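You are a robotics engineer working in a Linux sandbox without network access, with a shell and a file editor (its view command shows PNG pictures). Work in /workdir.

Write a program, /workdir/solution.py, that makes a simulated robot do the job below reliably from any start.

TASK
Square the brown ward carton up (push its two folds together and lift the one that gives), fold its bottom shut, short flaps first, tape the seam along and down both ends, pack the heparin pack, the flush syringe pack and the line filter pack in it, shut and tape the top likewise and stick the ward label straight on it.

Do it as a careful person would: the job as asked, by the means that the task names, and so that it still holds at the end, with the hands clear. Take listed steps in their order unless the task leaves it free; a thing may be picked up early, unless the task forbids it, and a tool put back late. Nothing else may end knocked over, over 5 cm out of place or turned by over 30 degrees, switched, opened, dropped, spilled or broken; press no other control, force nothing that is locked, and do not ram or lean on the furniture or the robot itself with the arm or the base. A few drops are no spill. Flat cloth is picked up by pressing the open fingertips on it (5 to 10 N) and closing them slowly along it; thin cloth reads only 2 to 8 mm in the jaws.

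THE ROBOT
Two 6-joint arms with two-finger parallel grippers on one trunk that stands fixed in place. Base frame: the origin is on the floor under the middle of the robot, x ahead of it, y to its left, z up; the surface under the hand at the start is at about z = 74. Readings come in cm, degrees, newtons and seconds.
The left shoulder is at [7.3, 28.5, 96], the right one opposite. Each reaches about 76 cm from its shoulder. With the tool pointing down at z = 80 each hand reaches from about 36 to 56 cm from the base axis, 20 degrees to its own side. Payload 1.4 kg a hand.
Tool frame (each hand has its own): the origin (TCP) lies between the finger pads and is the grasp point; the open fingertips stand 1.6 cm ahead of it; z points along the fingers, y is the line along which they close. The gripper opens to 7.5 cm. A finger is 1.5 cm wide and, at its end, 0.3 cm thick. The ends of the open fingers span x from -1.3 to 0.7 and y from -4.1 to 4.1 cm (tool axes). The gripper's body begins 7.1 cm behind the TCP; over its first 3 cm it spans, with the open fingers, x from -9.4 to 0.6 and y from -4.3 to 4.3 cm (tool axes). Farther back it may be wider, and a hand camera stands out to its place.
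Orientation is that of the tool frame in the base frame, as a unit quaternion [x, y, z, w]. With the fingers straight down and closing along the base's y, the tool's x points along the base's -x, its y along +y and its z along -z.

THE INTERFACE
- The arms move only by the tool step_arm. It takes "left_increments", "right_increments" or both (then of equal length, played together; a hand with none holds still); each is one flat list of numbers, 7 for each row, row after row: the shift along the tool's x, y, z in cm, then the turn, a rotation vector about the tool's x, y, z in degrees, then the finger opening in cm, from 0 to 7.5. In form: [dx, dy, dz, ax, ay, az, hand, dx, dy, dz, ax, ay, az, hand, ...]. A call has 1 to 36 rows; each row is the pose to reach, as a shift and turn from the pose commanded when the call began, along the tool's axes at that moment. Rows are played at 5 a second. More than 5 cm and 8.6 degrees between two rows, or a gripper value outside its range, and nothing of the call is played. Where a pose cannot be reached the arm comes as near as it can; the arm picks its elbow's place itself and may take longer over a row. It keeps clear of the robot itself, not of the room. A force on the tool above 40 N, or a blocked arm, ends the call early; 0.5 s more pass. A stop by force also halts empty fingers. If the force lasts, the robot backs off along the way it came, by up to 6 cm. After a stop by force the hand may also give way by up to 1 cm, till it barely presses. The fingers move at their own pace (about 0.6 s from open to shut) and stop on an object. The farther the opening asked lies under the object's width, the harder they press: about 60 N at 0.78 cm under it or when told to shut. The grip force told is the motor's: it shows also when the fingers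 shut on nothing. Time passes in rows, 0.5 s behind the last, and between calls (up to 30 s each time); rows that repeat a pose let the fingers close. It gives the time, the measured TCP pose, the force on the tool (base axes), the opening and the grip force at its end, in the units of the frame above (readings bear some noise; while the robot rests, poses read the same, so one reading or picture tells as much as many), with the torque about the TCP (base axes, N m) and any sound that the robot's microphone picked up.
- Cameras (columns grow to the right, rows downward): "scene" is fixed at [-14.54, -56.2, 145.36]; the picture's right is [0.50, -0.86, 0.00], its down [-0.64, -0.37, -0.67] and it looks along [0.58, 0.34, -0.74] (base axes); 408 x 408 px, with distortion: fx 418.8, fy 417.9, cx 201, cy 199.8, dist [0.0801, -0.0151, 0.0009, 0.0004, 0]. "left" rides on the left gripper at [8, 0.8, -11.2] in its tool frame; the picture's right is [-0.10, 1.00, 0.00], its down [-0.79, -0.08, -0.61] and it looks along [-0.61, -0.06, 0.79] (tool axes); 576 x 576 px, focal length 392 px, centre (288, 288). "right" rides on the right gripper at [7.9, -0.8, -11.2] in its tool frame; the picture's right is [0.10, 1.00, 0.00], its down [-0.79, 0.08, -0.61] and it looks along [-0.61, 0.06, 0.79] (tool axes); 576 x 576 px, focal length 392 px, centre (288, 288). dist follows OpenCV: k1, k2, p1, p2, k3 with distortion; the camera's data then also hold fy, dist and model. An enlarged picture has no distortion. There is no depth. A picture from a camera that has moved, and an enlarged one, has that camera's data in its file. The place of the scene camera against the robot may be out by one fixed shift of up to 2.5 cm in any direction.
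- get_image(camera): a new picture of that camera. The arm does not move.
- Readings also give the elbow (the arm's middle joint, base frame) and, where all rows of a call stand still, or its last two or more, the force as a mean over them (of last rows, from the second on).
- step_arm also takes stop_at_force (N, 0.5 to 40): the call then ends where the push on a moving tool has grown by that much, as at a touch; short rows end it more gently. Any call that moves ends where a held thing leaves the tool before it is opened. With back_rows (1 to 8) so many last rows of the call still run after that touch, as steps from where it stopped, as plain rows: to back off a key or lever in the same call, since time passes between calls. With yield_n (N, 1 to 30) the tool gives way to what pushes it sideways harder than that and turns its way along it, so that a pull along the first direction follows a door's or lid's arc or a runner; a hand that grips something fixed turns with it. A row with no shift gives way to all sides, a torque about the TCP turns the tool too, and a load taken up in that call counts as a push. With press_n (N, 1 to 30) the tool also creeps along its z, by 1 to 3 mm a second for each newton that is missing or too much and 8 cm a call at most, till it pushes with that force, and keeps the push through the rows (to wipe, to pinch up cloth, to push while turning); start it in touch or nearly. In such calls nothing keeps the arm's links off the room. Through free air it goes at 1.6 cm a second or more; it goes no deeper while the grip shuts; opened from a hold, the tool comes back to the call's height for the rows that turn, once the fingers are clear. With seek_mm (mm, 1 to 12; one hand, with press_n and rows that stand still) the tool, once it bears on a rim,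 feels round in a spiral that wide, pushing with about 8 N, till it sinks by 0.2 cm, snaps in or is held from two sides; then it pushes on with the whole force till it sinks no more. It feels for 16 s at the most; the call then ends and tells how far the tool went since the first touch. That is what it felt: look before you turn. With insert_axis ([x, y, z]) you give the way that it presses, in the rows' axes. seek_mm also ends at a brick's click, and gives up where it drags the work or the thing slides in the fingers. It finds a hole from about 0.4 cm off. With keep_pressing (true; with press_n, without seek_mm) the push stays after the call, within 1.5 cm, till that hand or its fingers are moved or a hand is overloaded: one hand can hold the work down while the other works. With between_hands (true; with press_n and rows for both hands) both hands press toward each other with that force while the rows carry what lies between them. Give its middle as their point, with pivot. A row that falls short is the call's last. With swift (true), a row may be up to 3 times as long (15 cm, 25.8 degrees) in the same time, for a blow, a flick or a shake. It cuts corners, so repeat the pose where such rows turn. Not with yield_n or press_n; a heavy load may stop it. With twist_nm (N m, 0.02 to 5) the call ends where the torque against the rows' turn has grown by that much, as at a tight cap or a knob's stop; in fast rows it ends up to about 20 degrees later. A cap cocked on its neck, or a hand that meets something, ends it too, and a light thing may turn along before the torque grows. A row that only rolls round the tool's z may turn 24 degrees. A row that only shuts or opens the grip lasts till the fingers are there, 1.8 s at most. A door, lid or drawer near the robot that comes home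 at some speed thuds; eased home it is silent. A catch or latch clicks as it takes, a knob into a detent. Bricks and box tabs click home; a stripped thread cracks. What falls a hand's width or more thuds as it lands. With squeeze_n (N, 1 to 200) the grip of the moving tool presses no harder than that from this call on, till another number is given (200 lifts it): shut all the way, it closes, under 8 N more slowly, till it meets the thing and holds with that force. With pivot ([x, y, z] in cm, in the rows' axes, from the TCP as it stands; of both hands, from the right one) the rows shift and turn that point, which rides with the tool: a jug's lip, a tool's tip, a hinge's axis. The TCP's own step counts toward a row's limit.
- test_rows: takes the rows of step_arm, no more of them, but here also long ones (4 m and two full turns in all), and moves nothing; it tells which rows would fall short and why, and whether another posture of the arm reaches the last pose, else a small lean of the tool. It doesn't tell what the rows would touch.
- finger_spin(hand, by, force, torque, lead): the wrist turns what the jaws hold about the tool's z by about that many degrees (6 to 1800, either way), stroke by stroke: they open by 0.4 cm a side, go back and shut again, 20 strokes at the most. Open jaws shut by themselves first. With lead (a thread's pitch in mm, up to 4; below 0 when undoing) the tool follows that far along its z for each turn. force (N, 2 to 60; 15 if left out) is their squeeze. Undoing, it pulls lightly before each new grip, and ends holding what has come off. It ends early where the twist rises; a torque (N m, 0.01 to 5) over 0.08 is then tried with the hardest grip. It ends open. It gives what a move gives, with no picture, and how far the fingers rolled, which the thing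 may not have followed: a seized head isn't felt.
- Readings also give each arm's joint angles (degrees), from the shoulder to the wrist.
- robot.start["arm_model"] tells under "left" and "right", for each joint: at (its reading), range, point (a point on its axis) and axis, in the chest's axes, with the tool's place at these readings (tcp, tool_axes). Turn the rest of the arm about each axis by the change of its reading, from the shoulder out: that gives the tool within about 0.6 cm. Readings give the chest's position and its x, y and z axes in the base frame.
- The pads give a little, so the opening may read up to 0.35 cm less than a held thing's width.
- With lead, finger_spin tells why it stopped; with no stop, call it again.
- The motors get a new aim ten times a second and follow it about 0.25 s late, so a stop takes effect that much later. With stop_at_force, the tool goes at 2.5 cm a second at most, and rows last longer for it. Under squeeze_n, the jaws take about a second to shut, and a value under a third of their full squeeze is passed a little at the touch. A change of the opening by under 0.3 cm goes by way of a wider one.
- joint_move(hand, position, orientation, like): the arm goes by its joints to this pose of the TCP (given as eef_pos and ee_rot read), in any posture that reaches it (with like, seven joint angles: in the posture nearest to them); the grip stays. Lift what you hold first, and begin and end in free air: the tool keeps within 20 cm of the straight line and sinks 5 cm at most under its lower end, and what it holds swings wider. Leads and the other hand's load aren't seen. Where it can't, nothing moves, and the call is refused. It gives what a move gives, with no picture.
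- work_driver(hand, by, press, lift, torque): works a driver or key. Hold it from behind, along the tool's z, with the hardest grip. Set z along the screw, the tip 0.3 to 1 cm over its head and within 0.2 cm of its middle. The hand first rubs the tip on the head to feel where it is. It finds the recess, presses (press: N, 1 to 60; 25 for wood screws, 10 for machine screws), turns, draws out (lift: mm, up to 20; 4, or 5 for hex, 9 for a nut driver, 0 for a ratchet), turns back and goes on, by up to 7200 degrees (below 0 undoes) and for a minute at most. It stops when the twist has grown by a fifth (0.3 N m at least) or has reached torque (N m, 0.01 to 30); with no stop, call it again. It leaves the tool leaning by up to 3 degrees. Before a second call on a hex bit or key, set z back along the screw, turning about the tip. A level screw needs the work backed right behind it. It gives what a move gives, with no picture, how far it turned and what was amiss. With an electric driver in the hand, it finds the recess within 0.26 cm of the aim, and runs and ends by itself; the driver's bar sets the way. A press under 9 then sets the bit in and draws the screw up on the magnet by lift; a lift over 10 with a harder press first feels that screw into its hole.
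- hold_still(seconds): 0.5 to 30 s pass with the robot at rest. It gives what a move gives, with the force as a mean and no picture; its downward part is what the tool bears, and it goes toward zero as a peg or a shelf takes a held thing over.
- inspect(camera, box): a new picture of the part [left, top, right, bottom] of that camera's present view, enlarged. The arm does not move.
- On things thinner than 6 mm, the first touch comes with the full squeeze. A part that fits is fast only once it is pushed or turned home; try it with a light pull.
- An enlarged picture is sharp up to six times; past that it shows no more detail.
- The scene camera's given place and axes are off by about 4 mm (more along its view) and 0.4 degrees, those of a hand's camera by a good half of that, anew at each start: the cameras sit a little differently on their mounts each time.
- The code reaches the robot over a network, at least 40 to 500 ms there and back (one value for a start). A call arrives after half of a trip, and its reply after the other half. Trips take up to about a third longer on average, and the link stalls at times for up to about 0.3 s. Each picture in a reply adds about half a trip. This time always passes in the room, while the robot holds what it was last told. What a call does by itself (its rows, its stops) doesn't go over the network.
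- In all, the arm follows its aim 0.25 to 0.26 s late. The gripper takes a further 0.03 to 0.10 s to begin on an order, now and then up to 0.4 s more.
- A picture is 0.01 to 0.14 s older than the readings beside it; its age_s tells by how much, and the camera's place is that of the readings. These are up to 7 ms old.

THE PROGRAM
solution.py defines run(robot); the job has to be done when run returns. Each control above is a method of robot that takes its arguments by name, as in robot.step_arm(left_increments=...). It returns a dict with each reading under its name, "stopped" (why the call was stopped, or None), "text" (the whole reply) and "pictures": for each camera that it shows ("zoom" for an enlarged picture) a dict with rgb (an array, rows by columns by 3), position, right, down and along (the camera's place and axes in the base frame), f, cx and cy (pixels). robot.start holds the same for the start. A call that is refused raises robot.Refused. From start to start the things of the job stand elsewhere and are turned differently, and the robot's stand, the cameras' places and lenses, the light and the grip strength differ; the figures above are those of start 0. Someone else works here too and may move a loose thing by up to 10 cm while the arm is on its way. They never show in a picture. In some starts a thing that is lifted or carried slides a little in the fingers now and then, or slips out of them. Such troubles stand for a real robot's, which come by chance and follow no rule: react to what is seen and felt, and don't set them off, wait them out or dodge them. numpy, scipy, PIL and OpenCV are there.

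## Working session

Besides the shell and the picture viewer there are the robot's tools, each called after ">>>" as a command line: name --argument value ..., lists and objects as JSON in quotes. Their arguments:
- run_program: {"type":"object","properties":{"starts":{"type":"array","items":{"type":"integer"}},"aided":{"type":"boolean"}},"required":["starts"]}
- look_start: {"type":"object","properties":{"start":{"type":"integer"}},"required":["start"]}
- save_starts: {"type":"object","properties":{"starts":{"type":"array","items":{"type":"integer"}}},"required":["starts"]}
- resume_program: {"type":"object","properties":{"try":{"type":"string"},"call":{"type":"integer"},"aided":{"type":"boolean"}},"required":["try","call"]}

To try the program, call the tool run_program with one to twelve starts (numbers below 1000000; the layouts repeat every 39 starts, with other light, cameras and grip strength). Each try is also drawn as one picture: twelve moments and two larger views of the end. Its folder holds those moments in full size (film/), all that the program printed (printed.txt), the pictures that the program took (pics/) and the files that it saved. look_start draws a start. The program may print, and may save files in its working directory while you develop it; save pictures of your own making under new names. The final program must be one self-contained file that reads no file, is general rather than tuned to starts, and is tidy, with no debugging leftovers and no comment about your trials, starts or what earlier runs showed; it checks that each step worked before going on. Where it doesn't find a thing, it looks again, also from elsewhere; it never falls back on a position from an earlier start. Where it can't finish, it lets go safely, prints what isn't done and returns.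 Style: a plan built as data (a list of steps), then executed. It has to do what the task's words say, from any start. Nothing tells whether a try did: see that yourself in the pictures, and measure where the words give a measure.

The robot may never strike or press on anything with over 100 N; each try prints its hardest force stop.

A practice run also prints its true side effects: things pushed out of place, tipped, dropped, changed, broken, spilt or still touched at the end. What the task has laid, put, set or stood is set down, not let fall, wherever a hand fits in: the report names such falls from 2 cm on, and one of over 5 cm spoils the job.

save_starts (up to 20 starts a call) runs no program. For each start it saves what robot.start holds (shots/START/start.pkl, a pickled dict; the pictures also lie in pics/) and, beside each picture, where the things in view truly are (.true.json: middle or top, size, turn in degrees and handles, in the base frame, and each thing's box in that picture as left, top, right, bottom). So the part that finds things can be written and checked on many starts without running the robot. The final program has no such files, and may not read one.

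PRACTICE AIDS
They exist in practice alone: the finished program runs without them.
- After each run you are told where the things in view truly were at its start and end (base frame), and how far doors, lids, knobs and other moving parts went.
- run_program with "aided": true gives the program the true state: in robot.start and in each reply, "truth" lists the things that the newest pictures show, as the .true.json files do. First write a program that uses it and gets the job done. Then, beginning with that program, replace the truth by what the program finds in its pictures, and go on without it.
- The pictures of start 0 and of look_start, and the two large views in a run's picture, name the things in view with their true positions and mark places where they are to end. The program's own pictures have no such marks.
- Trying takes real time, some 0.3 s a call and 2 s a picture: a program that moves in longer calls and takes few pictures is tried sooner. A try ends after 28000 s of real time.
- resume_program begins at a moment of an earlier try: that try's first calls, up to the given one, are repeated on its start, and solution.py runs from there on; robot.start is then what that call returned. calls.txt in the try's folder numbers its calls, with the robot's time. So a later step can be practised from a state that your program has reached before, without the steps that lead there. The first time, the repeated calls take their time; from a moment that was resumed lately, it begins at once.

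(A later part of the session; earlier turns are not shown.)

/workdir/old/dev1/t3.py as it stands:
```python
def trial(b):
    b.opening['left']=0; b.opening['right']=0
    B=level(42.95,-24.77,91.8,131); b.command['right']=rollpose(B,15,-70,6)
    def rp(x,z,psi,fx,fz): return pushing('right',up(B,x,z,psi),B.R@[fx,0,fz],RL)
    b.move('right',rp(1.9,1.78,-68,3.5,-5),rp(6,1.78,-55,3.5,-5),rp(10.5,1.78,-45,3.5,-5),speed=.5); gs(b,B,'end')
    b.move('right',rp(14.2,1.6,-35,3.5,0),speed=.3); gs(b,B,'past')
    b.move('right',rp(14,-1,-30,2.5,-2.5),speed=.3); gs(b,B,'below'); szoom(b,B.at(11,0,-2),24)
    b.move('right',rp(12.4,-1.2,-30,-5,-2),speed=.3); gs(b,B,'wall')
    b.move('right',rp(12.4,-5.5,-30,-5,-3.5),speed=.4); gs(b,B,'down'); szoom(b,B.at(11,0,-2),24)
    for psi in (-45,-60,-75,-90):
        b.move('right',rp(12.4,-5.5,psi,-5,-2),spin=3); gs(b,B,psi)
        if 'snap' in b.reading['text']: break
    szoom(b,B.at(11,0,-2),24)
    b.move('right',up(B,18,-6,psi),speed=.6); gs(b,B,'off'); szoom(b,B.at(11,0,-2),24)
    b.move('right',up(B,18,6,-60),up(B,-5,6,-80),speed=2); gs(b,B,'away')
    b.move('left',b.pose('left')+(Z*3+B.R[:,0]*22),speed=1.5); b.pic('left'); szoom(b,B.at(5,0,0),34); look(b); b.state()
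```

```bash
cd /workdir && cat src/j_upright.py src/m_label.py
```

```text
# ---------------------------------------------------------------- a tape gun that has fallen

PLATE = Box(level(4.3, -2.3, 0.15, -11), (20.5, 5.5, 0.3))
LOOSE = 10  # a squeeze in which the gun swings by its weight
GUN_CORNERS = np.vstack([box.corners() for _, box in SHAPES[GUN]] + [PLATE.corners()])


def lying_gun(x, y, yaw, pitch, roll):
    """The frame of a gun that lies any way up, with its roll over x, y."""
    frame = placing(np.array([x, y, 0]), turn(Z * yaw) @ turn(Y * pitch) @ turn(X * roll), HUB - Z * 2.5)
    return frame + Z * (TABLE - frame.at(GUN_CORNERS)[:, 2].min())


def gun_as_seen(frame, eye):
    *body, (colour, hub) = parts_of(GUN, frame)
    side = frame.local(eye)[2]
    behind = [(colour, Drum(hub.pose @ Pose(Z * -4.9), hub.size)), ('steel', Box(frame @ PLATE.pose, PLATE.size))]
    return body + [(colour, hub)] * int(side > HUB[2]) + behind * int(side < 0)


def search_gun(views, starts):
    """The lie that explains the pictures best, the evidence for it, and the share of its pixels that agree."""
    covers = [Cover([view], ['red', 'dark', 'tape', 'steel']) for view in views]

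    def sums(lie):
        frame = lying_gun(*lie)
        return np.sum([cover.sums(gun_as_seen(frame, view.eye.p)) for cover, view in zip(covers, views)], axis=0)

    def score(lie):
        return sums(lie)[0] - 3 * abs(wrap(lie[4], 90)) - (0.1 + 3 * abs(cos(lie[4]))) * abs(lie[3] + 2)

    tries = sorted((climb(score, start, (2.5, 2.5, 15, 10, 0), 1) for start in starts), key=lambda pair: -pair[0])[:6]
    _, lie = max((climb(score, start, (1.2, 1.2, 8, 6, 6), 3) for _, start in tries), key=lambda pair: pair[0])
    total, area = sums(lie)
    return lie, total, 0.5 + 0.5 * total / max(1, area)


def handle_grips(roll):
    """The grips from above on the handle of a gun that is rolled over this far."""
    down, body = turn(X * -roll) @ -Z, Obstacles({'plate': PLATE, 'roll': SHAPES[GUN][3][1]})
    grips = [Pose([x, -1.75, 2.9], axes(down * cos(lean) + X * sin(lean), x=X * s))
             for x in ((-12.5,) if roll == -180 else (-7.5, -9)) for lean in range(-45, 46, 15) for s in (1, -1)]
    return [grip for grip in grips if min(body.nearest(carried(grip @ Pose(Z * -back), hand_balls(opening)))[0]
                                          for back in (0, 2, 4) for opening in (HANDLE, 6)) > 0.6]


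def way_up(frame, grip, roll):
    """The hand's poses as it lifts the gun; one that lies upside down, till it hangs from the loose fingers."""
    start, azimuth = frame @ grip, radial('right', frame.p)
    if roll != -180:
        return [start + Z * 11 - heading(azimuth) * 3]
    top = post('right', azimuth, 42, TABLE + 33, 62 if grip.R[1, 1] > 0 else 35)
    return [start.toward(top, 0.5), top]


def hanging(grip):
    """The grip that this one has turned into once the gun hangs."""
    return Pose(grip.p, axes(heading(0, 40 if grip.R[1, 1] > 0 else -43), y=grip.R[:, 1]))


def way_down(end, grip, roll):
    """The hand's poses as it sets the gun down; a hanging one, nose first."""
    if roll != -180:
        return [end @ grip + Z * 5, end @ grip]
    poses = [end.turned(end.R[:, 1] * angle, end.at(15.3, 0, 0)) @ hanging(grip) for angle in (52, 39, 26, 13, 0)]
    last = end @ Pose(grip.p, axes(heading(0, -65), y=grip.R[:, 1]))
    return [poses[0] + Z * 5] + [Pose(pose.p, poses[0].toward(last, k / 4).R) for k, pose in enumerate(poses)]


class Retriever(Taper):
    def find_fallen_gun(self):
        """Looks for the gun round about where it fell, and then straight at it. Returns how it lies."""
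        carton = self.carton.frame if self.carton else foot(self.places['flat carton'])
        walls = Obstacles(self.desk.boxes)
        sights = [('right', self.middle(GUN)), ('right', carton.at(-22, 10, -12)), ('right', foot(self.gun_home).at(15, 0, 0)),
                  ('left', carton.at(0, -18, -12)), ('right', carton.at(-20, -10, -12)), ('left', carton.at(18, 0, -12))]
        self.put(GUN, None)
        for hand, target in sights:
            views, lies = [], []
            for distance, pitch in ((50, 65), (42, 70), (32, 55)):
                try:
                    views = views[-1:] + [view.beside(self.screens()) for view in self.watch(hand, target, distance, pitch)]
                except Trouble:
                    break
                seeds = [spot for spot, area in blobs(views[-1:], 'tape', 4) if area > 6 and walls.nearest(np.r_[spot, 0][None])[0] > 0]
                if not seeds:
                    break
                lie, total, share = search_gun(views, lies + [(*seed[:2], yaw, 0, roll) for seed in seeds[:3]
                                                              for yaw in range(0, 360, 30) for roll in range(0, 360, 90)])
                print('   fallen', hand, lie.round(1), round(total), round(share, 2), [LOG['T'].get('red tape gun', {}).get(k) for k in ('centre', 'yaw', 'tilt')])  #dev
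                target, lies = lying_gun(*lie).at(0, 0, 2.9), [lie]
                if distance < 40 and total > 300 and share > 0.65:
                    self.put(GUN, lying_gun(*lie))
                    self.rest('left')
                    return lie
            self.rest(hand)
        self.put(GUN, self.gun_home)
        raise Trouble('the tape gun is nowhere to be seen')

    def righting(self, lie):
        """The best grip to right the gun by, and the frame to let it go in, so that it settles on its plate."""
        frame, roll = lying_gun(*lie), wrap(90 * round(lie[4] / 90))
        gauge, fixed = self.gauge('right', 6, (GUN, 'table', 'arm')), Obstacles({**self.things, **TRUNK}, (GUN,))
        ends = [(np.hypot(x, y) * 0.03 + abs(yaw) * 0.005,
                 lying_gun(*foot(self.gun_home).at(x, y, 0)[:2], self.gun_home[2] + yaw, 0, 35 * sin(roll)))
                for x, y, yaw in product(range(6, 37, 6), range(-6, 19, 6), range(-180, 180, 20))]
        ends = [(cost, end) for cost, end in ends if fixed.nearest(carried(end, BALLS[GUN]))[0] > 4]
        best = -99, None
        for grip in handle_grips(roll):
            keys = self.grip_keys(frame, grip) + way_up(frame, grip, roll)
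            first, angles = gauge(keys)[0], inverse('right', keys[-1])[0]
            if first > 0.3:
                choices = [(cost + 0.015 * abs(inverse('right', way_down(end, grip, roll)[0])[0] - angles).max(), end) for cost, end in ends]
                score, end, room, _ = self.best('right', choices, lambda end: way_down(end, grip, roll), opening=6, skip=(GUN, 'table', 'arm'))
                if room > 0.6 and score + min(first, 2) > best[0]:
                    best = score + min(first, 2), (grip, end, roll)
        return best[1]

    def right_gun(self, lie, grip, end, roll):
        self.arrive('right', self.grip_keys(lying_gun(*lie), grip)[1], 6)
        frame = lying_gun(*search_gun([view.beside(self.screens()) for view in self.look('right')], [lie])[0])
        hangs, (above, *down) = roll == -180, way_down(end, grip, roll)
        if not self.take(GUN, grip, 6, HANDLE, Z, LOOSE if hangs else 200, frame):
            return
        insist(self.move, 'right', way_up(frame, grip, roll)[-1], speed=1.2, spin=4)
        if hangs:
            self.grip('right', 0)
            self.hold, self.lying = hanging(grip), end.turned(end.R[:, 1] * 30, end.at(15.3, 0, 0))
            self.load['right'] = carried(self.hold.inverse(), BALLS[GUN])
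        self.keep_hold()
        self.travel('right', above)
        if hangs:
            self.move('right', down[0] + Z, speed=0.8)
            self.grip('right', 0, LOOSE)
            for pose in down[1:]:
                insist(self.move, 'right', pose, speed=1)
            self.hold = end.inverse() @ down[-1]
        self.lay(GUN, end, 6)

    def drag_gun(self, lie):
        """Draws the gun into the open under a fingertip."""
        frame, fixed = lying_gun(*lie), Obstacles(self.things, (GUN,))
        top = np.r_[lie[:2], max(box.corners()[:, 2].max() for colour, box in parts_of(GUN, frame)[3:])]
        middle = foot(self.gun_home).at(22, 6, 0)

        def worth(way):
            room = min(fixed.nearest(carried(frame + way * far, BALLS[GUN]))[0] + 3 - far / 4 for far in (6, 12))
            return min(room, 1) + 2 * bool(self.righting(lie + np.r_[way[:2] * 12, ZERO])) + way @ unit(middle - top)

        way = max(map(heading, range(0, 360, 30)), key=worth)
        R = self.choose('right', postures('right', top, (-30, -15, 0, 15, 30), (48, 54, 66, 80)),
                        lambda R: [placing(top + way * far + Z, R, TIP) for far in (0, 12)], opening=0, skip=(GUN,))
        pose = placing(top, R, TIP)
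        self.arrive('right', pose + Z * 2.5, 0)
        pose -= Z * (self.touch('right', pose + Z * 1.2, -Z) - 1.2)
        self.move('right', *[pushing('right', pose + way * far, (way * 0.35 - Z) * 9) for far in (0, 12)], speed=1.2, rows=2)
        self.move('right', pose + way * 12 + Z * 5, speed=1.5)
        self.put(GUN, frame + way * 12)

    def retrieve_gun(self):
        """Finds a gun that has fallen, and gets it to lie on its plate again."""
        for _ in range(7):
            lie = self.find_fallen_gun()
            if abs(wrap(lie[4])) < 45:
                self.put(GUN, self.places[GUN])
                return self.locate(GUN, 'right', self.look('right'))
            way = self.righting(lie)
            print('   righting', way and (way[0].p, way[0].R[:, 2], way[1].p, way[1].yaw))  #dev
            if way:
                self.right_gun(lie, *way)
            else:
                self.drag_gun(lie)
        raise Trouble('the tape gun could not be laid on its plate')


# ---------------------------------------------------------------- the label; its frame has y along it, away from the end that is pinched

LABEL, LID = 'ward label', 0.6
PAPER = SHAPES[LABEL][1][1]
DROOPING = np.array([(x, y, -0.55 * (y + 5), 1) for x in (-3, 0, 3) for y in (-1, 1.5, 4)])
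# Its places on the carton's top, each with a cost: lengthwise, beside the seam.
LABEL_SPOTS = [(abs(x) * 0.2 + abs(abs(y) - 2.8) * 0.5, level(x, y, LID, yaw)) for x in (0, -1.5, 1.5) for y in (2.8, -2.8, 1.5, -1.5) for yaw in (90, -90)]
PRESSES = np.array([(1.5, 1, 0), (2.3, 0.3, 0), (1.5, 3, 0), (2.3, 2.5, 0), (0, 2, 0), (0, 4, 0)])
SWERVE = 0.04  # pinched askew, the label turns by this share of that angle as it bends, and again as it is pressed flat
DABS = [(x, y + x / 6, 0) for y in (0.7, 2.1, 3.5, 4.8, -0.7, -2.1, -3.5, -4.8) for x in (0, 2.6, -2.6)]


def on_label(aside, pitch, roll):
    """A hand that pinches the label's free end, pointing this far off its length."""
    return placing(np.array([np.clip(aside / 20, -1.9, 1.9), -4.2, 0]), pointing(90 + aside, pitch, roll), TIP)


class Labeller(Packer):
    label_way = label_place = None

    def fed_label(self):
        return foot(self.places[LABEL]) @ PAPER.pose

    def peeling(self, grip):
        """The hand's way before the label, onto it and off the feeder with it."""
        frame, back = self.fed_label(), unit(grip.R[:, 2] * [-1, -1, 0])
        return [frame @ (grip + shift) for shift in (back * 5.5, ZERO, (0, -0.5, 2), (0, -2.5, 5), back * 3 + (0, -7, 7))]

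    def laying(self, goal, aside, pitch, roll):
        """The hand's way down with the label, which trails over the carton till it lies flat, and out from under it."""
        grip = on_label(aside, pitch, roll)
        return [goal @ (grip + shift) for shift in ((0, 3, 9), (0, 2, 4), Z * 0.9, unit(grip.R[:, 2] * [-1, -1, 0]) * 2.4 + (0, -1.4, 1.2))]

    def pressing(self, hand, grip, spot, place):
        """Where the other hand may press the label's far half down, and what this hand takes up meanwhile."""
        way = self.laying(self.carton.frame @ spot, *grip)
        return place.at(PRESSES * [-np.sign(grip[0] + 0.1), 1, 1]), np.vstack([arm_balls(hand, pose, 1.2) for pose in (way[2] + Z * 1.2, *way[2:])])

    def choose_label_way(self):
        """The hand that takes the label, its grips at the feeder and over the carton, and the label's place there."""
        results = []
        for hand in SIDE:
            away = self.resting(OTHER[hand])
            gauge = self.gauge(hand, 3, (LABEL + ' 1',), away)
            grips = [(abs(aside + 50 * SIDE[hand]) * 0.01 + abs(pitch - 15) * 0.03, (aside, pitch, roll))
                     for aside in range(-90, 91, 10) for pitch in (8, 15, 22, 30) for roll in (-90, 90)]
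            grips = [(cost + 3 * max(0, 0.6 - room), grip) for cost, grip in grips
                     for room in [gauge([pose + Z * 0.3 for pose in self.peeling(on_label(*grip))], 0)[0]] if room > 0.1]
            choices = [(cost + (pitch - 15) * 0.03, (grip, (grip[0], pitch, grip[2]))) for cost, grip in grips for pitch in (15, 24, 33)]
            for cost, spot in LABEL_SPOTS:
                score, choice, room, _ = self.best(hand, choices, lambda choice: [
                    pose + Z * 0.8 for pose in self.laying(self.carton.frame @ spot, *choice[1])[::-1]], enough=0.8, opening=1, other=away)
                results += [(score - cost, hand, choice, spot)] * int(room > 0.1)
        best = -20, None
        for score, hand, (grip, over), spot in sorted(results, key=lambda result: -result[0]):
            if score > best[0]:
                spots, taken = self.pressing(hand, over, spot, spot)
                room = self.best(OTHER[hand], self.presses(OTHER[hand], spots), lambda pose: [pose], enough=1.1, opening=0, other=taken)[2]
                best = max(best, (score - 4 * max(0, 1 - room), (hand, grip, over, spot)), key=lambda pair: pair[0])
                print('   label way', hand, grip, over, spot.p, spot.yaw, round(score, 1), round(room, 1))  #dev
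        if best[1] is None:
            raise Trouble('no hand can take the label to the carton')
        return best[1]

    def peel_label(self):
        for _ in range(4):
            hand, grip, over, spot = self.choose_label_way()
            self.rest(OTHER[hand])
            if self.locate(LABEL, hand) > 2.5:
                continue
            self.arrive(hand, self.peeling(on_label(*grip))[0], 3)
            seen = self.places[LABEL]
            if self.refine(self.look(hand), {LABEL: seen}) and np.hypot(*(self.places[LABEL] - seen)[:2]) < 2:
                break
        way = self.peeling(on_label(*grip))
        print('   label at', self.places[LABEL], check(self, LABEL))  #dev
        self.arrive(hand, way[0], 3)
        for back in np.outer((0, -0.7, -1.4), self.fed_label().R[:, 1]):
            insist(self.move, hand, way[1] + back, speed=1)
            self.settle(hand, tries=1)
            caught = self.grip(hand, 0) > 0.15
            peek(self, 'label pinched', self.width(hand), label_miss(self, hand))  #dev
            if not caught:
                break
            insist(self.grip, hand, 3)
        else:
            self.move(hand, way[0])
            raise Trouble("the fingers keep catching the feeder's lip")
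        for pose in way[2:]:
            insist(self.move, hand, pose + back, speed=0.7)
        peek(self, 'label peeled', self.width(hand), label_miss(self, hand))  #dev
        return hand, over, spot

    def label_waits(self):
        """Whether the label is still to be seen on its feeder."""
        with suppress(Trouble):
            return self.locate(LABEL, OTHER[self.label_way[0]]) >= 0
        return False

    def see_label(self, hand, guess, tilt=0):
        """Fits the carton, and the label whose pinched end is raised by this tilt, to a picture from this hand.

        Returns the label's place in the carton's frame, or None."""
        expected, height = np.r_[guess.p[:2], guess.yaw, self.carton.values], self.carton.height

        def paper(values):
            place = level(values[0], values[1], 0.25 + 5.7 * sin(tilt), values[2]) @ Pose(ZERO, turn(X * -tilt))
            return [('pale', Box(Carton(values[3:], height).frame @ place, PAPER.size))]

        def both(values):
            return paper(values) + Carton(values[3:], height).parts()

        for distance, pitch in ((30, 60), (40, 85), (24, 40)):
            views = self.watch(hand, self.carton.frame.at(guess.p), distance, pitch)
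            cover = Cover(views, ['pale', 'card'])
            _, first = climb(lambda values: cover.sums(both(values)[::-1])[0], expected, (1, 1, 5, 1, 1, 3, 0, 0, 0, 0, 0), 3)
            fit = Fit(views, both, expected, (2, 2, 10, 3, 3, 8, 1, 0.5, 0.5, 0.5, 0.5), start=first)
            count, match = agreement(views, paper(fit.values))
            print('   label seen', fit.values[:6], fit.doubt[:3], count, round(match, 2), label_on(self))  #dev
            if count >= 20 and match > 0.4:
                return level(*fit.values[:2], LID, fit.values[2])
        return None

    def lay_label(self, hand, grip, spot):
        """Trails the label onto the carton, corrects its place, and lets it go while the other hand presses it down."""
        goal = spot @ level(0, 0, 0, -SWERVE * grip[0])
        aim, self.load[hand] = goal @ level(0, 0, 0, -SWERVE * grip[0]), carried(on_label(*grip).inverse(), DROOPING)
        self.arrive(hand, self.laying(self.carton.frame @ aim, *grip)[0])
        self.load[hand] = EMPTY
        for last in (False, False, False, True):
            way = self.laying(self.carton.frame @ aim, *grip)
            insist(self.move, hand, *way[1:3], speed=0.7)
            self.settle(hand, tries=1)
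            found = self.see_label(OTHER[hand], goal, 5)
            if not found and not self.setbacks:
                raise Trouble('the label did not come along to the carton')
            found = found or goal
            shift, angle = found.gap(goal)
            if last or shift < 1.3 and angle < 2.5:
                break
            aim = found.toward(goal, 0.8) @ found.inverse() @ aim
            insist(self.move, hand, way[1], speed=1)
        spots, taken = self.pressing(hand, grip, aim, found)
        holder = self.hold_down(OTHER[hand], spots, -Z * 10, other=taken)
        peek(self, 'label held', label_on(self))  #dev
        insist(self.grip, hand, 1.2)
        insist(self.move, hand, way[3], speed=0.6)
        self.let_go(OTHER[hand], holder)
        peek(self, 'label left', label_on(self))  #dev
        self.label_place = found

    def press_label(self, frame):
        """The right hand's shut fingertips press the label down all over, from its middle toward its ends."""
        def dabs(R):
            return [placing(frame.at(spot), R, TIP) for spot in DABS]

        R = self.choose('right', postures('right', frame.p, range(-40, 41, 10), range(30, 71, 10), (-90, 0, 90), 55),
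                        lambda R: [dabs(R)[k] + Z * 0.5 for k in (10, 11, -2, -1)], opening=0, skip=('carton',), enough=2)
        self.arrive('right', dabs(R)[0] + Z * 3, 0)
        way = [step for pose in dabs(R) for step in (pose + Z * 1.2, pose + Z * 0.3, *[pushing('right', pose, -Z * 9)] * 3, pose + Z * 0.6, pose + Z * 1.2)]
        self.move('right', *way, way[-1] + Z * 6)

    def stick_label(self):
        self.find_carton(loose=0)
        if not self.label_place:
            if not self.label_way or self.label_waits():
                self.label_way = self.peel_label()
            self.lay_label(*self.label_way)
        hand = self.label_way[0]
        self.rest(OTHER[hand], hand)
        self.label_place = self.see_label('right', self.label_place)
        if self.label_place:
            self.press_label(self.carton.frame @ self.label_place)
            self.label_place = self.see_label('right', self.label_place)
        if not self.label_place:
            self.grip(hand, 0)
            raise Trouble('the label has not stayed on the carton')
        if abs(wrap(self.label_place.yaw - 90, 180)) > 8:
            raise Trouble('the label does not lie straight on the carton')
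```

```bash
cd /workdir && cat src/e_things.py; cut -c1-220 runs/097_start60/log.txt | head -50
```

```text
# ---------------------------------------------------------------- the things of the job, as (colour, box) parts about a foot on the table

PACKS = {'heparin pack': ('blue', (10, 5.2, 4.2)), 'flush syringe pack': ('green', (13, 4.6, 3.6)), 'line filter pack': ('red', (7.5, 5, 4))}
HUB = np.array([3.8, 0.8, 5.4])
SHAPES = {
    'flat carton': [('card', Box(Pose([0, 0, 0.2]), (36.7, 25.3, 0.3))),
                    ('card', Box(Pose([-7.45, 0, 1.1]), (21.8, 25.3, 0.3))),
                    ('card', Box(Pose([10.95, 0, 0.85], turn(Y * 2)), (14.8, 25.3, 0.3)))],
    'tape gun': [('red', Box(Pose([-9.5, -1.75, 2.9]), (11.6, 2.2, 3.0))),
                 ('dark', Drum(Pose([14.15, -5, 2.9]), (2.4, 2.4, 5.2))),
                 ('tape', Box(level(11.0, -1.5, 2.9, -58), (6.6, 0.1, 4.8))),
                 ('tape', Drum(Pose(HUB - Z * 2.5), (10.5, 10.5, 4.8))),
                 ('red', Drum(Pose(HUB), (7, 7, 0.1)))],
    'ward label': [('dark', Box(Pose([0, 2.6, 3.7]), (11.6, 11.2, 7.4))),
                   ('white', Box(Pose([0, 0, 7.5]), (7.6, 11.4, 0.05)))],
    **{name: [('pack', Box(Pose(Z * size[2] / 2), size))] for name, (_, size) in PACKS.items()}}
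BALLS = {name: np.vstack([box.balls() for _, box in parts]) for name, parts in SHAPES.items()}
MARKS = {'flat carton': ('card', 0.8), 'tape gun': ('red', HUB[2]), 'ward label': ('dark', 5),
         **{name: (colour, size[2] - 0.7) for name, (colour, size) in PACKS.items()}}


def foot(place):
    """The frame of a thing that lies at this (x, y, yaw), or has this pose."""
    return place if isinstance(place, Pose) else level(place[0], place[1], TABLE, place[2])


def parts_of(name, place):
    frame = foot(place)
    return [(colour, type(box)(frame @ box.pose, box.size)) for colour, box in SHAPES[name]]


class Cover:
    """Scores how well parts cover the pixels of their colours."""

    def __init__(self, views, colours, scale=4, screens=()):
        self.views, self.colours, self.scale = views, list(colours), scale
        self.evidence = [[view.evidence(colour, scale, screens) for colour in self.colours] for view in views]

    def sums(self, parts):
        """The evidence under the parts, and how many pixels that can be seen they cover."""
        total = area = 0
        corners = [box.corners() for _, box in parts]
        for view, evidence in zip(self.views, self.evidence):
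            canvas = view.paint(corners, self.scale, [1 + self.colours.index(colour) for colour, _ in parts])
            left, top, width, height = cv2.boundingRect(canvas)
            window = np.s_[top:top + height, left:left + width]
            for k, layer in enumerate(evidence):
                under = layer[window][canvas[window] == k + 1]
                total, area = total + under.sum(), area + np.abs(under).sum()
        return total, area


def blobs(views, colour, height):
    """The middles and areas (cm2) of the patches of a colour, taken to lie at this height over the table."""
    found = []
    for view in views:
        mask = cv2.morphologyEx(np.uint8(view.colour[colour] * view.open > 0.5), cv2.MORPH_OPEN, np.ones((2, 2)))
        _, _, stats, middles = cv2.connectedComponentsWithStats(mask)
        for pixels, middle in zip(stats[1:, 4], middles[1:]):
            if pixels > 12:
                here, right, down = view.ground([middle, middle + [1, 0], middle + [0, 1]], TABLE + height)
                if np.linalg.norm(here - view.eye.p) < 80:
                    found.append((here, pixels * abs(cross(right - here, down - here)[2])))
    return sorted(found, key=lambda blob: -blob[1])


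def search(views, name, allowed, guess=None, screens=()):
    """The place (x, y, yaw) at which a thing explains the pictures best, and the share of its pixels that agree."""
    colour, height = MARKS[name]
    least = {'card': 60, 'dark': 15}.get(colour, 12 if name == 'tape gun' else 0.4)
    seeds = []
    for spot, area in blobs(views, colour, height):
        if area > least and allowed(spot) and all(np.linalg.norm(spot - seed) > 3 for seed in seeds):
            seeds.append(spot)
    anchor = HUB[:2] if name == 'tape gun' else np.zeros(2)
    cover = Cover(views, {colour for colour, _ in SHAPES[name]}, 2 if name in PACKS else 4, screens)

    def placed(values):
        return np.r_[values[:2] - turn(Z * values[2])[:2, :2] @ anchor, values[2]]

    def score(values):
        return cover.sums(parts_of(name, placed(values)))[0]

    period = 360 if name in ('tape gun', 'ward label') else 180
    starts = [(*seed[:2], yaw) for seed in seeds[:7] for yaw in range(0, period, 30)]
    tries = sorted((climb(score, start, (2.5, 2.5, 15), 1) for start in starts), key=lambda pair: -pair[0])[:6]
    starts = [values for _, values in tries] + ([] if guess is None else [np.r_[level(*guess[:2], 0, guess[2]).at(*anchor, 0)[:2], guess[2]]])
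    best = None
    for total, values in (climb(score, start, (1.2, 1.2, 8), 3) for start in starts):
        parts = parts_of(name, placed(values))
        share = 0.5 + 0.5 * total / max(1, cover.sums(parts)[1])
        if name in PACKS:
            bands = [(view.colour[colour] * view.paint([parts[0][1].corners()])).sum() for view in views]
            total *= min(1, sum(bands) / (0.04 * max(total, 1) * 4))
        askew = name in ('flat carton', 'ward label') and guess is not None and abs(wrap(values[2] - guess[2], period)) > 50
        if total > 30 and allowed(values) and not askew and (best is None or total * share ** 4 > best[0]):
            best = total * share ** 4, placed(values), share
    return best and best[1:]


# ---------------------------------------------------------------- the table and what stands on it for good

CELL = 0.5
GRID = np.stack(np.meshgrid(np.arange(-30, 110, CELL), np.arange(-100, 70, CELL), [TABLE], indexing='ij'), axis=-1)[:, :, 0]


def floor_plan(views):
    """For each cell of the table's plane: whether any view shows bare table there, and whether any shows white."""
    bare, white = np.zeros((2, *GRID.shape[:2]), np.float32)
    for view in views:
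        pixels = view.project(GRID)
        near = (view.eye.local(GRID)[..., 2] > 5) & (np.linalg.norm(GRID - view.camera.p, axis=2) < 80)
        for plan, colour in ((bare, 'table'), (white, 'white')):
            np.maximum(plan, sample(view.colour[colour] * view.open, pixels) * near, out=plan)
    bare = cv2.morphologyEx(np.uint8(bare > 0.6), cv2.MORPH_OPEN, np.ones((5, 5)))
    _, patches, stats, _ = cv2.connectedComponentsWithStats(bare)
    bare = (stats[patches, 4] * CELL ** 2 > 80) & (patches > 0)
    return bare, (white > 0.5) & ~bare


class Desk:
    """The table's frame (x away from the robot, y to the left), its edges, the walls behind and to the left, and the leaflet."""

    def __init__(self, views, carton):
        bare, white = floor_plan(views)
        cells = GRID[bare]
        rim = GRID[bare & (cv2.dilate(np.uint8(white), np.ones((5, 5))) > 0)]

        def straight(yaw):
            return sum((rim @ axis > np.percentile(cells @ axis, 99.8) - 1.5).sum() for axis in (heading(yaw), heading(yaw + 90)))

        self.yaw = max(np.arange(-50, 51) + bearing(carton), key=straight)
        self.frame = level(0, 0, TABLE, self.yaw)
        (self.front, _, _), (self.back, self.left, _) = np.percentile(self.frame.local(cells), (0.1, 99.9), axis=0)
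        self.boxes = {'left wall': Box(self.frame @ Pose([0, self.left + 21, 50]), (400, 40, 100)),
                      'back wall': Box(self.frame @ Pose([self.back + 21, 0, 50]), (40, 400, 100)),
                      'leaflet': self.leaflet(np.float32(white) - bare, self.frame.local([*carton[:2], 0]))}

    def margin(self, points):
        """How far the points lie inside the table's edges."""
        x, y, _ = np.moveaxis(self.frame.local(points), -1, 0)
        return np.min([x - self.front, self.back - x, self.left - y], axis=0)

    def leaflet(self, whiteness, carton):
        """It stands like a tent behind the carton: a straight white foot with bare table before it and beside it."""
        spots = np.stack(np.meshgrid(*[np.arange(-26, 26.1, CELL)] * 2, [0], indexing='ij'), axis=-1)[:, :, 0]
        depth, side, _ = np.moveaxis(self.frame.local(GRID), 2, 0)
        possible = (depth < self.back - 8) & (depth > carton[0] + 10) & (abs(side - carton[1]) < 28)
        yaws, scores = np.arange(-24, 25, 3) + self.yaw, []
        for yaw in yaws:
            x, y, _ = np.moveaxis(spots @ turn(Z * yaw), 2, 0)
            kernel = np.where(abs(y) < 21, np.sign(x) * (abs(x) < 3), -1.0 * ((x > 0) & (x < 5) & (abs(y) < 25)))
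            scores.append(cv2.filter2D(whiteness, -1, kernel / np.abs(kernel).sum()) * possible)
        k, i, j = np.unravel_index(np.argmax(scores), np.shape(scores))
        return Box(level(*GRID[i, j], yaws[k]) @ Pose(ZERO, turn(Y * 20)) @ Pose([7.2, 0, 10]), (16, 43, 37))


# ---------------------------------------------------------------- the carton once it stands

WALLS = {'near': (0, 11, 15, 0), 'inner': (90, 7.5, 22, 0.4), 'far': (180, 11, 15, 0), 'outer': (270, 7.5, 22, 0.4)}
FLAP, CARD = 7.5, 0.35
ON_FLAPS, ON_SIDE, ON_BOTTOM = 17.8, 7.7, 10.8  # the height of the rim that is worked on, as the carton is rolled over
ROLLS = {ON_FLAPS: 0, ON_SIDE: 90, ON_BOTTOM: 180}
# For each flap: the hand that twists it in, how far, and its grips in the flap's frame with their costs.
PINCHES = {wall: ('right', 52, [(abs(lean - 20) * 0.01 + abs(along) * 0.05, Pose([0, along * s, 6], axes([0, s * sin(lean), -cos(lean)], y=-X * s)))
                                for lean in range(0, 41, 10) for along in (0, -2, -4)]) for wall, s in (('far', 1), ('near', -1))}
PINCHES.update({wall: ('left', 79, [(abs(pitch - 10) * 0.02 + (along - 9.3) * 0.2 + (5.8 - up) * 0.15,
                                     Pose([0, -along * s, up], turn(Z * -90 * s) @ pointing(180, pitch)))
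                                    for pitch in range(0, 31, 5) for along in (9.3, 9.8) for up in (5.8, 5)]) for wall, s in (('inner', 1), ('outer', -1))})
# The grips from above, by which either hand bends a long flap outward.
SPLAYS = [(abs(lean) * 0.01 + abs(along) * 0.05, Pose([0, along, 6], axes([0, sin(lean), -cos(lean)], y=X * s)))
          for lean in range(-45, 46, 15) for along in (0, -3, 3) for s in (1, -1)]


class Carton:
    """Its frame lies on the upper rim, with x toward the end near the left arm and y toward the robot.

    The values are x, y, yaw, how far it is out of square, and how far the four upper flaps are folded in."""

    def __init__(self, values, height):
        self.values, self.height = np.array(values, float), height
        self.frame = level(values[0], values[1], TABLE + height, values[2])
        if height == ON_SIDE:
            self.frame = self.frame @ Pose(Y * 5.2, turn(X * -90))
        self.folds = dict(zip(WALLS, self.values[4:]))

    def folded(self, **folds):
        return Carton([*self.values[:4], *{**self.folds, **folds}.values()], self.height)

    def hinge(self, wall):
        """A frame on the wall's upper hinge, with x outward."""
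        yaw, distance, _, rise = WALLS[wall]
        to_middle, outward = (self.values[3], 0) if rise else (0, self.values[3])
        return self.frame @ level(*heading(yaw + to_middle)[:2] * distance, rise, yaw + outward)

    def flap(self, wall, fold=None):
        """The same frame turned with the flap, which runs along z."""
        return self.hinge(wall) @ Pose(ZERO, turn(Y * -(self.folds[wall] if fold is None else fold)))

    def boxes(self):
        boxes = {}
        for wall, (_, _, width, rise) in WALLS.items():
            tall = max(self.height, ON_BOTTOM) + rise
            boxes['carton %s wall' % wall] = Box(self.hinge(wall) @ Pose(Z * -tall / 2), (CARD, width + 0.2, tall))
            boxes['carton %s flap' % wall] = Box(self.flap(wall) @ Pose(Z * (FLAP / 2 - 0.1)), (CARD, width - 0.6, FLAP))
        return boxes

    def parts(self):
        return [('card', box) for box in self.boxes().values()]
#701 pinched far [ 0. -2.  6.] [ 0.    0.17 -0.98] l[38.8, -12.7, 79.5] r[44.5, -34.3, 79.5] b[34.3, -25.7, 79.5] [49.1, -21.2, 79.5] -75.0 90 btf=5 fbf=90 ftf=-4 lbf=90 ltf=-1 lw=88 rtf=2 rw=88
#704 twisted 34 l[38.0, -10.5, 79.5] r[44.3, -32.0, 79.5] b[33.8, -23.7, 79.5] [48.4, -18.8, 79.5] -74.0 90 btf=5 fbf=90 ftf=-4 lbf=90 ltf=-1 lw=88 rtf=2 rw=88
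   carton [ 41.3 -21.2 107.5   1.1  -1.4   0.6  19.8  -1.6] 198 0.89 ('miss', array([0.2, 0.3, 0.6]), 'bbf=90 btf=5 ftf=-4 lw=88 rbf=90 rw=88')
   carton [ 41.2 -21.1 108.6   1.6  -1.2  -2.7  -0.2  -1.8] 238 0.94 ('miss', array([0.1, 0.4, 1.7]), 'bbf=90 btf=5 ftf=-4 lw=88 rbf=90 rw=88')
Trouble while trying to fold the top's short flaps: no room for the left hand (reach)
TROUBLE 712 Trouble ['fold_short_flaps:1737', 'work_flap:1722', 'start_flap:1731', 'twist:1625', 'choose:544']
   carton [ 41.4 -21.2 107.6   1.2  -1.5   0.5  -0.2  -1.6] 223 0.97 ('miss', array([0.2, 0.3, 0.7]), 'bbf=90 btf=5 ftf=-4 lw=88 rw=88')
#723 carried l[37.7, -13.2, 79.5] r[43.9, -34.7, 79.5] b[33.5, -26.3, 79.5] [48.1, -21.5, 79.5] -74.0 90 bbf=90 btf=5 ftf=-4 ltf=-1 lw=88 rbf=90 rtf=-1 rw=88
   carton [ 41.  -23.5 107.6   1.3  -1.   -1.2   0.1  -2. ] 227 0.99 ('miss', array([0.2, 0.4, 1.5]), 'bbf=90 btf=5 ftf=-4 lw=88 rbf=90 rw=88')
#734 pinched far [ 0. -2.  6.] [ 0.    0.17 -0.98] l[37.7, -12.8, 79.5] r[43.8, -34.3, 79.5] b[33.4, -25.9, 79.5] [48.0, -21.2, 79.5] -74.0 90 bbf=90 btf=5 ftf=-4 ltf=-1 lw=88 rbf=90 rtf=1 rw=88
#737 twisted 36 l[36.3, -10.3, 79.5] r[43.0, -31.7, 79.5] b[32.4, -23.6, 79.5] [46.9, -18.4, 79.5] -72.0 90 bbf=90 btf=5 ftf=-4 ltf=-1 lw=88 rtf=2 rw=88
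   carton [ 39.9 -20.9 109.6   0.6  -2.2  -0.7  20.9  -0.8] 178 0.84 ('miss', array([0.4, 0.1, 1.6]), 'bbf=90 btf=5 ftf=-4 lw=88 rbf=90 rw=88')
   carton [ 39.9 -20.9 109.6   0.6  -1.7  -0.6   0.9  -1.2] 204 0.97 ('miss', array([0.4, 0.2, 1.7]), 'bbf=90 btf=5 ftf=-4 lw=88 rbf=90 rw=88')
#751 pinched inner [0. 0. 6.] [ 0.  0. -1.] l[36.1, -10.4, 79.5] r[43.2, -31.6, 79.5] b[32.5, -23.7, 79.5] [46.9, -18.3, 79.5] -72.0 90 bbf=90 btf=1 ftf=-4 ltf=-1 lw=88 rbf=90 rw=88
#754 twisted -30 l[36.1, -10.4, 79.5] r[43.2, -31.6, 79.5] b[32.5, -23.7, 79.5] [46.9, -18.3, 79.5] -72.0 90 bbf=90 btf=-22 ftf=-4 ltf=-1 lw=88 rbf=90 rw=88
   carton [ 39.8 -20.8 108.9   1.6  -1.6 -10.4   0.9  -2.4] 211 0.95 ('miss', array([0.2, 0.2, 0.4]), 'bbf=90 btf=-10 ftf=-4 lw=88 rbf=90 rw=88')
#767 pinched far [ 0. -2.  6.] [ 0.    0.17 -0.98] l[36.3, -10.2, 79.5] r[43.1, -31.5, 79.5] b[32.5, -23.5, 79.5] [46.9, -18.2, 79.5] -72.0 90 bbf=90 btf=-10 ftf=-4 ltf=-1 lw=88 rbf=90 rtf=2 rw=88
#770 twisted 59 l[36.1, -10.1, 79.5] r[43.1, -31.4, 79.5] b[32.4, -23.4, 79.5] [46.8, -18.1, 79.5] -72.0 90 bbf=90 btf=-10 ftf=-4 ltf=-1 lw=88 rbf=90 rtf=51 rw=88
   carton [ 39.9 -20.7 108.6   2.8  -1.   -9.8  31.1  -2.8] 241 0.91 ('miss', array([0.1, 0.2, 0.4]), 'bbf=90 btf=-10 ftf=-4 lw=88 rbf=90 rtf=28 rw=88')
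#784 pinched near [0. 4. 6.] [ 0.   -0.17 -0.98] l[36.3, -10.3, 79.5] r[43.3, -31.6, 79.5] b[32.6, -23.6, 79.5] [47.0, -18.3, 79.5] -72.0 90 bbf=90 btf=-10 ftf=-4 ltf=-1 lw=88 rbf=90 rtf=28 rw=88
#787 twisted 56 l[36.4, -10.2, 79.5] r[43.5, -31.5, 79.5] b[32.8, -23.6, 79.5] [47.2, -18.2, 79.5] -72.0 90 bbf=90 btf=-10 ftf=-4 ltf=51 lw=88 rbf=90 rtf=28 rw=88
   carton [ 40.1 -20.5 109.1   2.3  30.4 -10.3  27.9  -3.7] 223 0.9 ('miss', array([0.1, 0.2, 1.1]), 'bbf=90 btf=-10 ftf=-4 ltf=27 lw=88 rbf=90 rtf=28 rw=88')
   carton [ 40.1 -20.5 109.1   2.5  -1.1 -10.   27.9  -3.6] 196 0.81 ('miss', array([0.1, 0.2, 1.1]), 'bbf=90 btf=-10 ftf=-4 ltf=27 lw=88 rbf=90 rtf=28 rw=88')
   backs [-0.91 -0.01 -0.42] [ 0.42  0.01 -0.91]
   crease (np.float64(-2.0), 0, 4) (np.float64(1.2129750335416103), 'carton inner flap')
#802 astride [-4.8  -1.82 -2.75] l[36.5, -10.0, 79.5] r[43.4, -31.2, 79.5] b[32.7, -23.3, 79.5] [47.1, -18.0, 79.5] -72.0 90 bbf=90 btf=-10 ftf=-4 ltf=27 lw=88 rbf=90 rtf=114 rw=88
#806 creased far 2.66 2.71 4.3 l[36.3, -10.1, 79.5] r[43.5, -31.3, 79.5] b[32.7, -23.4, 79.5] [47.1, -17.9, 79.5] -71.0 90 bbf=90 btf=-10 ftf=-4 ltf=27 lw=88 rbf=90 rtf=134 rw=88
   carton [ 40.1 -20.4 109.7   2.1  30.  -10.1  78.   -4.4] 274 0.96 ('miss', array([0.2, 0.2, 0.8]), 'bbf=90 btf=-10 ftf=-4 ltf=27 lw=88 rbf=90 rtf=79 rw=88')
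   backs [-0.55  0.72 -0.42] [ 0.25 -0.34 -0.91]
#823 bent near 0 [-5.56  0.33 -1.55] l[36.3, -9.9, 79.5] r[43.5, -31.1, 79.5] b[32.7, -23.2, 79.5] [47.0, -17.7, 79.5] -71.0 90 bbf=90 btf=-10 ftf=-4 ltf=110 lw=88 rbf=90 rtf=79 rw=88
   carton [ 40.  -20.4 109.5   2.2  62.7 -10.2  78.   -4.4] 259 0.99 ('miss', array([0.1, 0.1, 0.7]), 'bbf=90 btf=-10 ftf=-4 ltf=64 lw=88 rbf=90 rtf=79 rw=88')
   crease (np.float64(-2.5), 0, 4) (np.float64(1.1792119963806351), 'carton inner flap')
#834 astride [-4.77  2.79 -2.6 ] l[36.3, -9.9, 79.5] r[43.5, -31.1, 79.5] b[32.7, -23.2, 79.5] [47.0, -17.7, 79.5] -71.0 90 bbf=90 btf=-10 ftf=-4 ltf=114 lw=88 rbf=90 rtf=79 rw=88
#838 creased near 2.53 2.56 2.6 l[36.4, -10.1, 79.5] r[43.2, -31.4, 79.5] b[32.6, -23.4, 79.5] [47.1, -18.1, 79.5] -72.0 90 bbf=90 btf=-10 ftf=-4 ltf=135 lw=88 rbf=90 rtf=79 rw=88
   carton [ 40.1 -20.6 108.6   2.2  80.2 -10.3  77.   -5.1] 207 0.94 ('miss', array([0.3, 0.1, 0.9]), 'btf=-10 ftf=-4 ltf=80 lw=88 rbf=90 rtf=79 rw=88')
== 12 fold_short_flaps #846 536s cpu 19 
The carton is packed, taped and labelled.
```

```bash
cd /workdir && cat tmp/t3.py; cat tmp/sub.py; sed -n 1,200p dev/dry.py | head -120
```

```text
import sys,glob; sys.argv=['x']
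exec(open('/workdir/dev/dry.py').read().split("verbose=")[0])
def real(run,k,cls=None):
    global n; n=int(run.split('start')[1])%39
    f=Fake(n if n in LAY else 2); j=f.job=(cls or Job)(f); F=glob.glob(f'runs/{run}/state_*_{k}.pkl')[0]
    restore(j,base64.b64encode(open(F,'rb').read())); f.P=dict(j.sent); f.g=dict(j.opening); j.reading=f.reply(); return j
def show(j,hand,path,skip=()):
    W=Obstacles({**TRUNK,**j.things,'table':Box(Pose(Z*(TABLE-10)),(400,400,20))},skip)
    for i,(P,o) in enumerate(path):
        B=j.balls(hand,P,o); G=W.gaps(B); a,b=np.unravel_index(G.argmin(),G.shape)
        print(i+1,P.p.round(1),inverse(hand,P)[0].round(),round(G.min(),1),W.names[a],b,B[b].round(1))
def P(f): return '/workdir/'+(f if '/' in f else 'src/'+f+'.py')
def sub(f,a,b):
    f=P(f); s=open(f).read(); assert a in s,(f,a); open(f,'w').write(s.replace(a,b,1))
def between(f,a,z,b):
    f=P(f); s=open(f).read(); i=s.index(a); j=s.index(z,i) if z else len(s); open(f,'w').write(s[:i]+b+s[j:])
"""kinematic dry run with the truth in place of vision: python3 dev/dry.py [-v] START..."""
import sys,pickle,io,contextlib,os
os.chdir('/workdir'); exec(open(os.environ.get('SOL','solution.py')).read())
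LAY=pickle.load(open('tmp/lay.pkl','rb'))
class Fake:
    class Refused(Exception): pass
    def __init__(s,n):
        s.start=pickle.load(open(f'shots/{n}/start.pkl','rb')); s.n=0; s.msgs=[]
        s.P={h:forward(h,np.delete(s.start[h+'_joint angles'],2))[0] for h in SIDE}; s.g={h:7.5 for h in SIDE}
    def reply(s):
        r={'text':'t: 0','stopped':None,'pictures':{}}
        for h in SIDE: r.update({h+'_eef_pos':s.P[h].p,h+'_joint angles':np.insert(inverse(h,s.P[h])[0],2,0),h+'_gripper_width':max(s.g[h],getattr(s,'floor',0)*(h=='right')*(len(s.job.load[h])>0)),h+'_ft_force':np.zeros(3),h+'_ft_torque':np.zeros(3)})
        return r
    def step_arm(s,**k):
        s.n+=1; rows={h:np.reshape(k[h+'_increments'],(-1,7)) for h in SIDE if h+'_increments' in k}; P0=dict(s.P); worst={}
        W=Obstacles({**TRUNK,**s.job.things,'table':Box(Pose([40,0,69]),(200,200,8))},('flat','carton','what may')+('gun',)*(sys._getframe(4).f_code.co_name in('grip','move')))
        for i in range(len(next(iter(rows.values())))):
            for h,r in rows.items():
                P=P0[h]@Pose(r[i,:3],turn(r[i,3:6])); d,a=P.gap(s.P[h]); s.P[h]=P; s.g[h]=r[i,6]
                c={'reach':inverse(h,P)[1]/5-.3,'row':min(5-d,8.6-a)}
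                B=s.job.balls(h,P,r[i,6]); tip=np.linalg.norm(B[:,:3]-P.p,axis=1)<2+r[i,6]/2
                g,n=W.nearest(B[~tip]); c[n]=g
                c['arm']=between(B,arm_balls(OTHER[h],s.P[OTHER[h]],s.g[OTHER[h]]))-2
                for n,v in c.items():
                    if v<min(0,worst.get((h,n),0)): worst[h,n]=v
        if worst:
            st=[f for f in traceback.extract_stack() if f.name not in('call','play','move','step_arm','travel','arrive')][-1]
            s.msgs.append(f'{st.name}:{st.lineno} '+', '.join(f'{h[0]} {n} {v:.1f}' for (h,n),v in worst.items()))
        return s.reply()
    def other(s,**k): s.n+=1; return s.reply()
    get_image=inspect=hold_still=other
def peek(*a,**k): pass
truth=carton_miss=gun_miss=label_miss=label_on=peek
def snapshot(job,k): pickle.dump(({a:b for a,b in job.__dict__.items() if a!='robot'},job.robot.P,job.robot.g),open(f'tmp/dry/{n}_{k}.pkl','wb'))
FROM,TO=int(os.environ.get('FROM',0)),int(os.environ.get('TO',99))
exec(open('dev/fake.py').read())
verbose='-v' in sys.argv
for n in [int(a) for a in sys.argv[1:] if a!='-v'] or [n for n in LAY if FULL(LAY[n])]:
    f=Fake(n); f.job=Dry(f); f.job.truth=LAY[n]; out=io.StringIO(); t=time.time(); LOG['n']=0
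    if FROM:
        if not os.path.exists(f'tmp/dry/{n}_{FROM}.pkl'): print(n,'no state'); continue
        d,f.P,f.g=pickle.load(open(f'tmp/dry/{n}_{FROM}.pkl','rb')); f.job.__dict__.update(d)
    with contextlib.redirect_stdout(sys.stdout if verbose else out):
        for k,(w,name,*a) in list(enumerate(PLAN))[FROM:TO]:
            LOG['step']=name
            try: getattr(f.job,name)(*a)
            except Trouble as e: print('TROUBLE',k,name,e,[f'{q.name}:{q.lineno}' for q in traceback.extract_tb(e.__traceback__)][2:]); break
            snapshot(f.job,k+1)
    L=out.getvalue().splitlines(); keep=[l.strip()[:220] for l in L if 'TROUBLE' in l or (os.environ.get('SHOW') and any(w in l for w in os.environ['SHOW'].split(',')))]
    print(n,getattr(f.job,'site',''),f.n,getattr(f,'tests',0),f'{time.time()-t:.0f}s',sum('slide' in l for l in L),'|'.join(keep),'|'.join(dict.fromkeys(f.msgs))[:400],flush=True)
```

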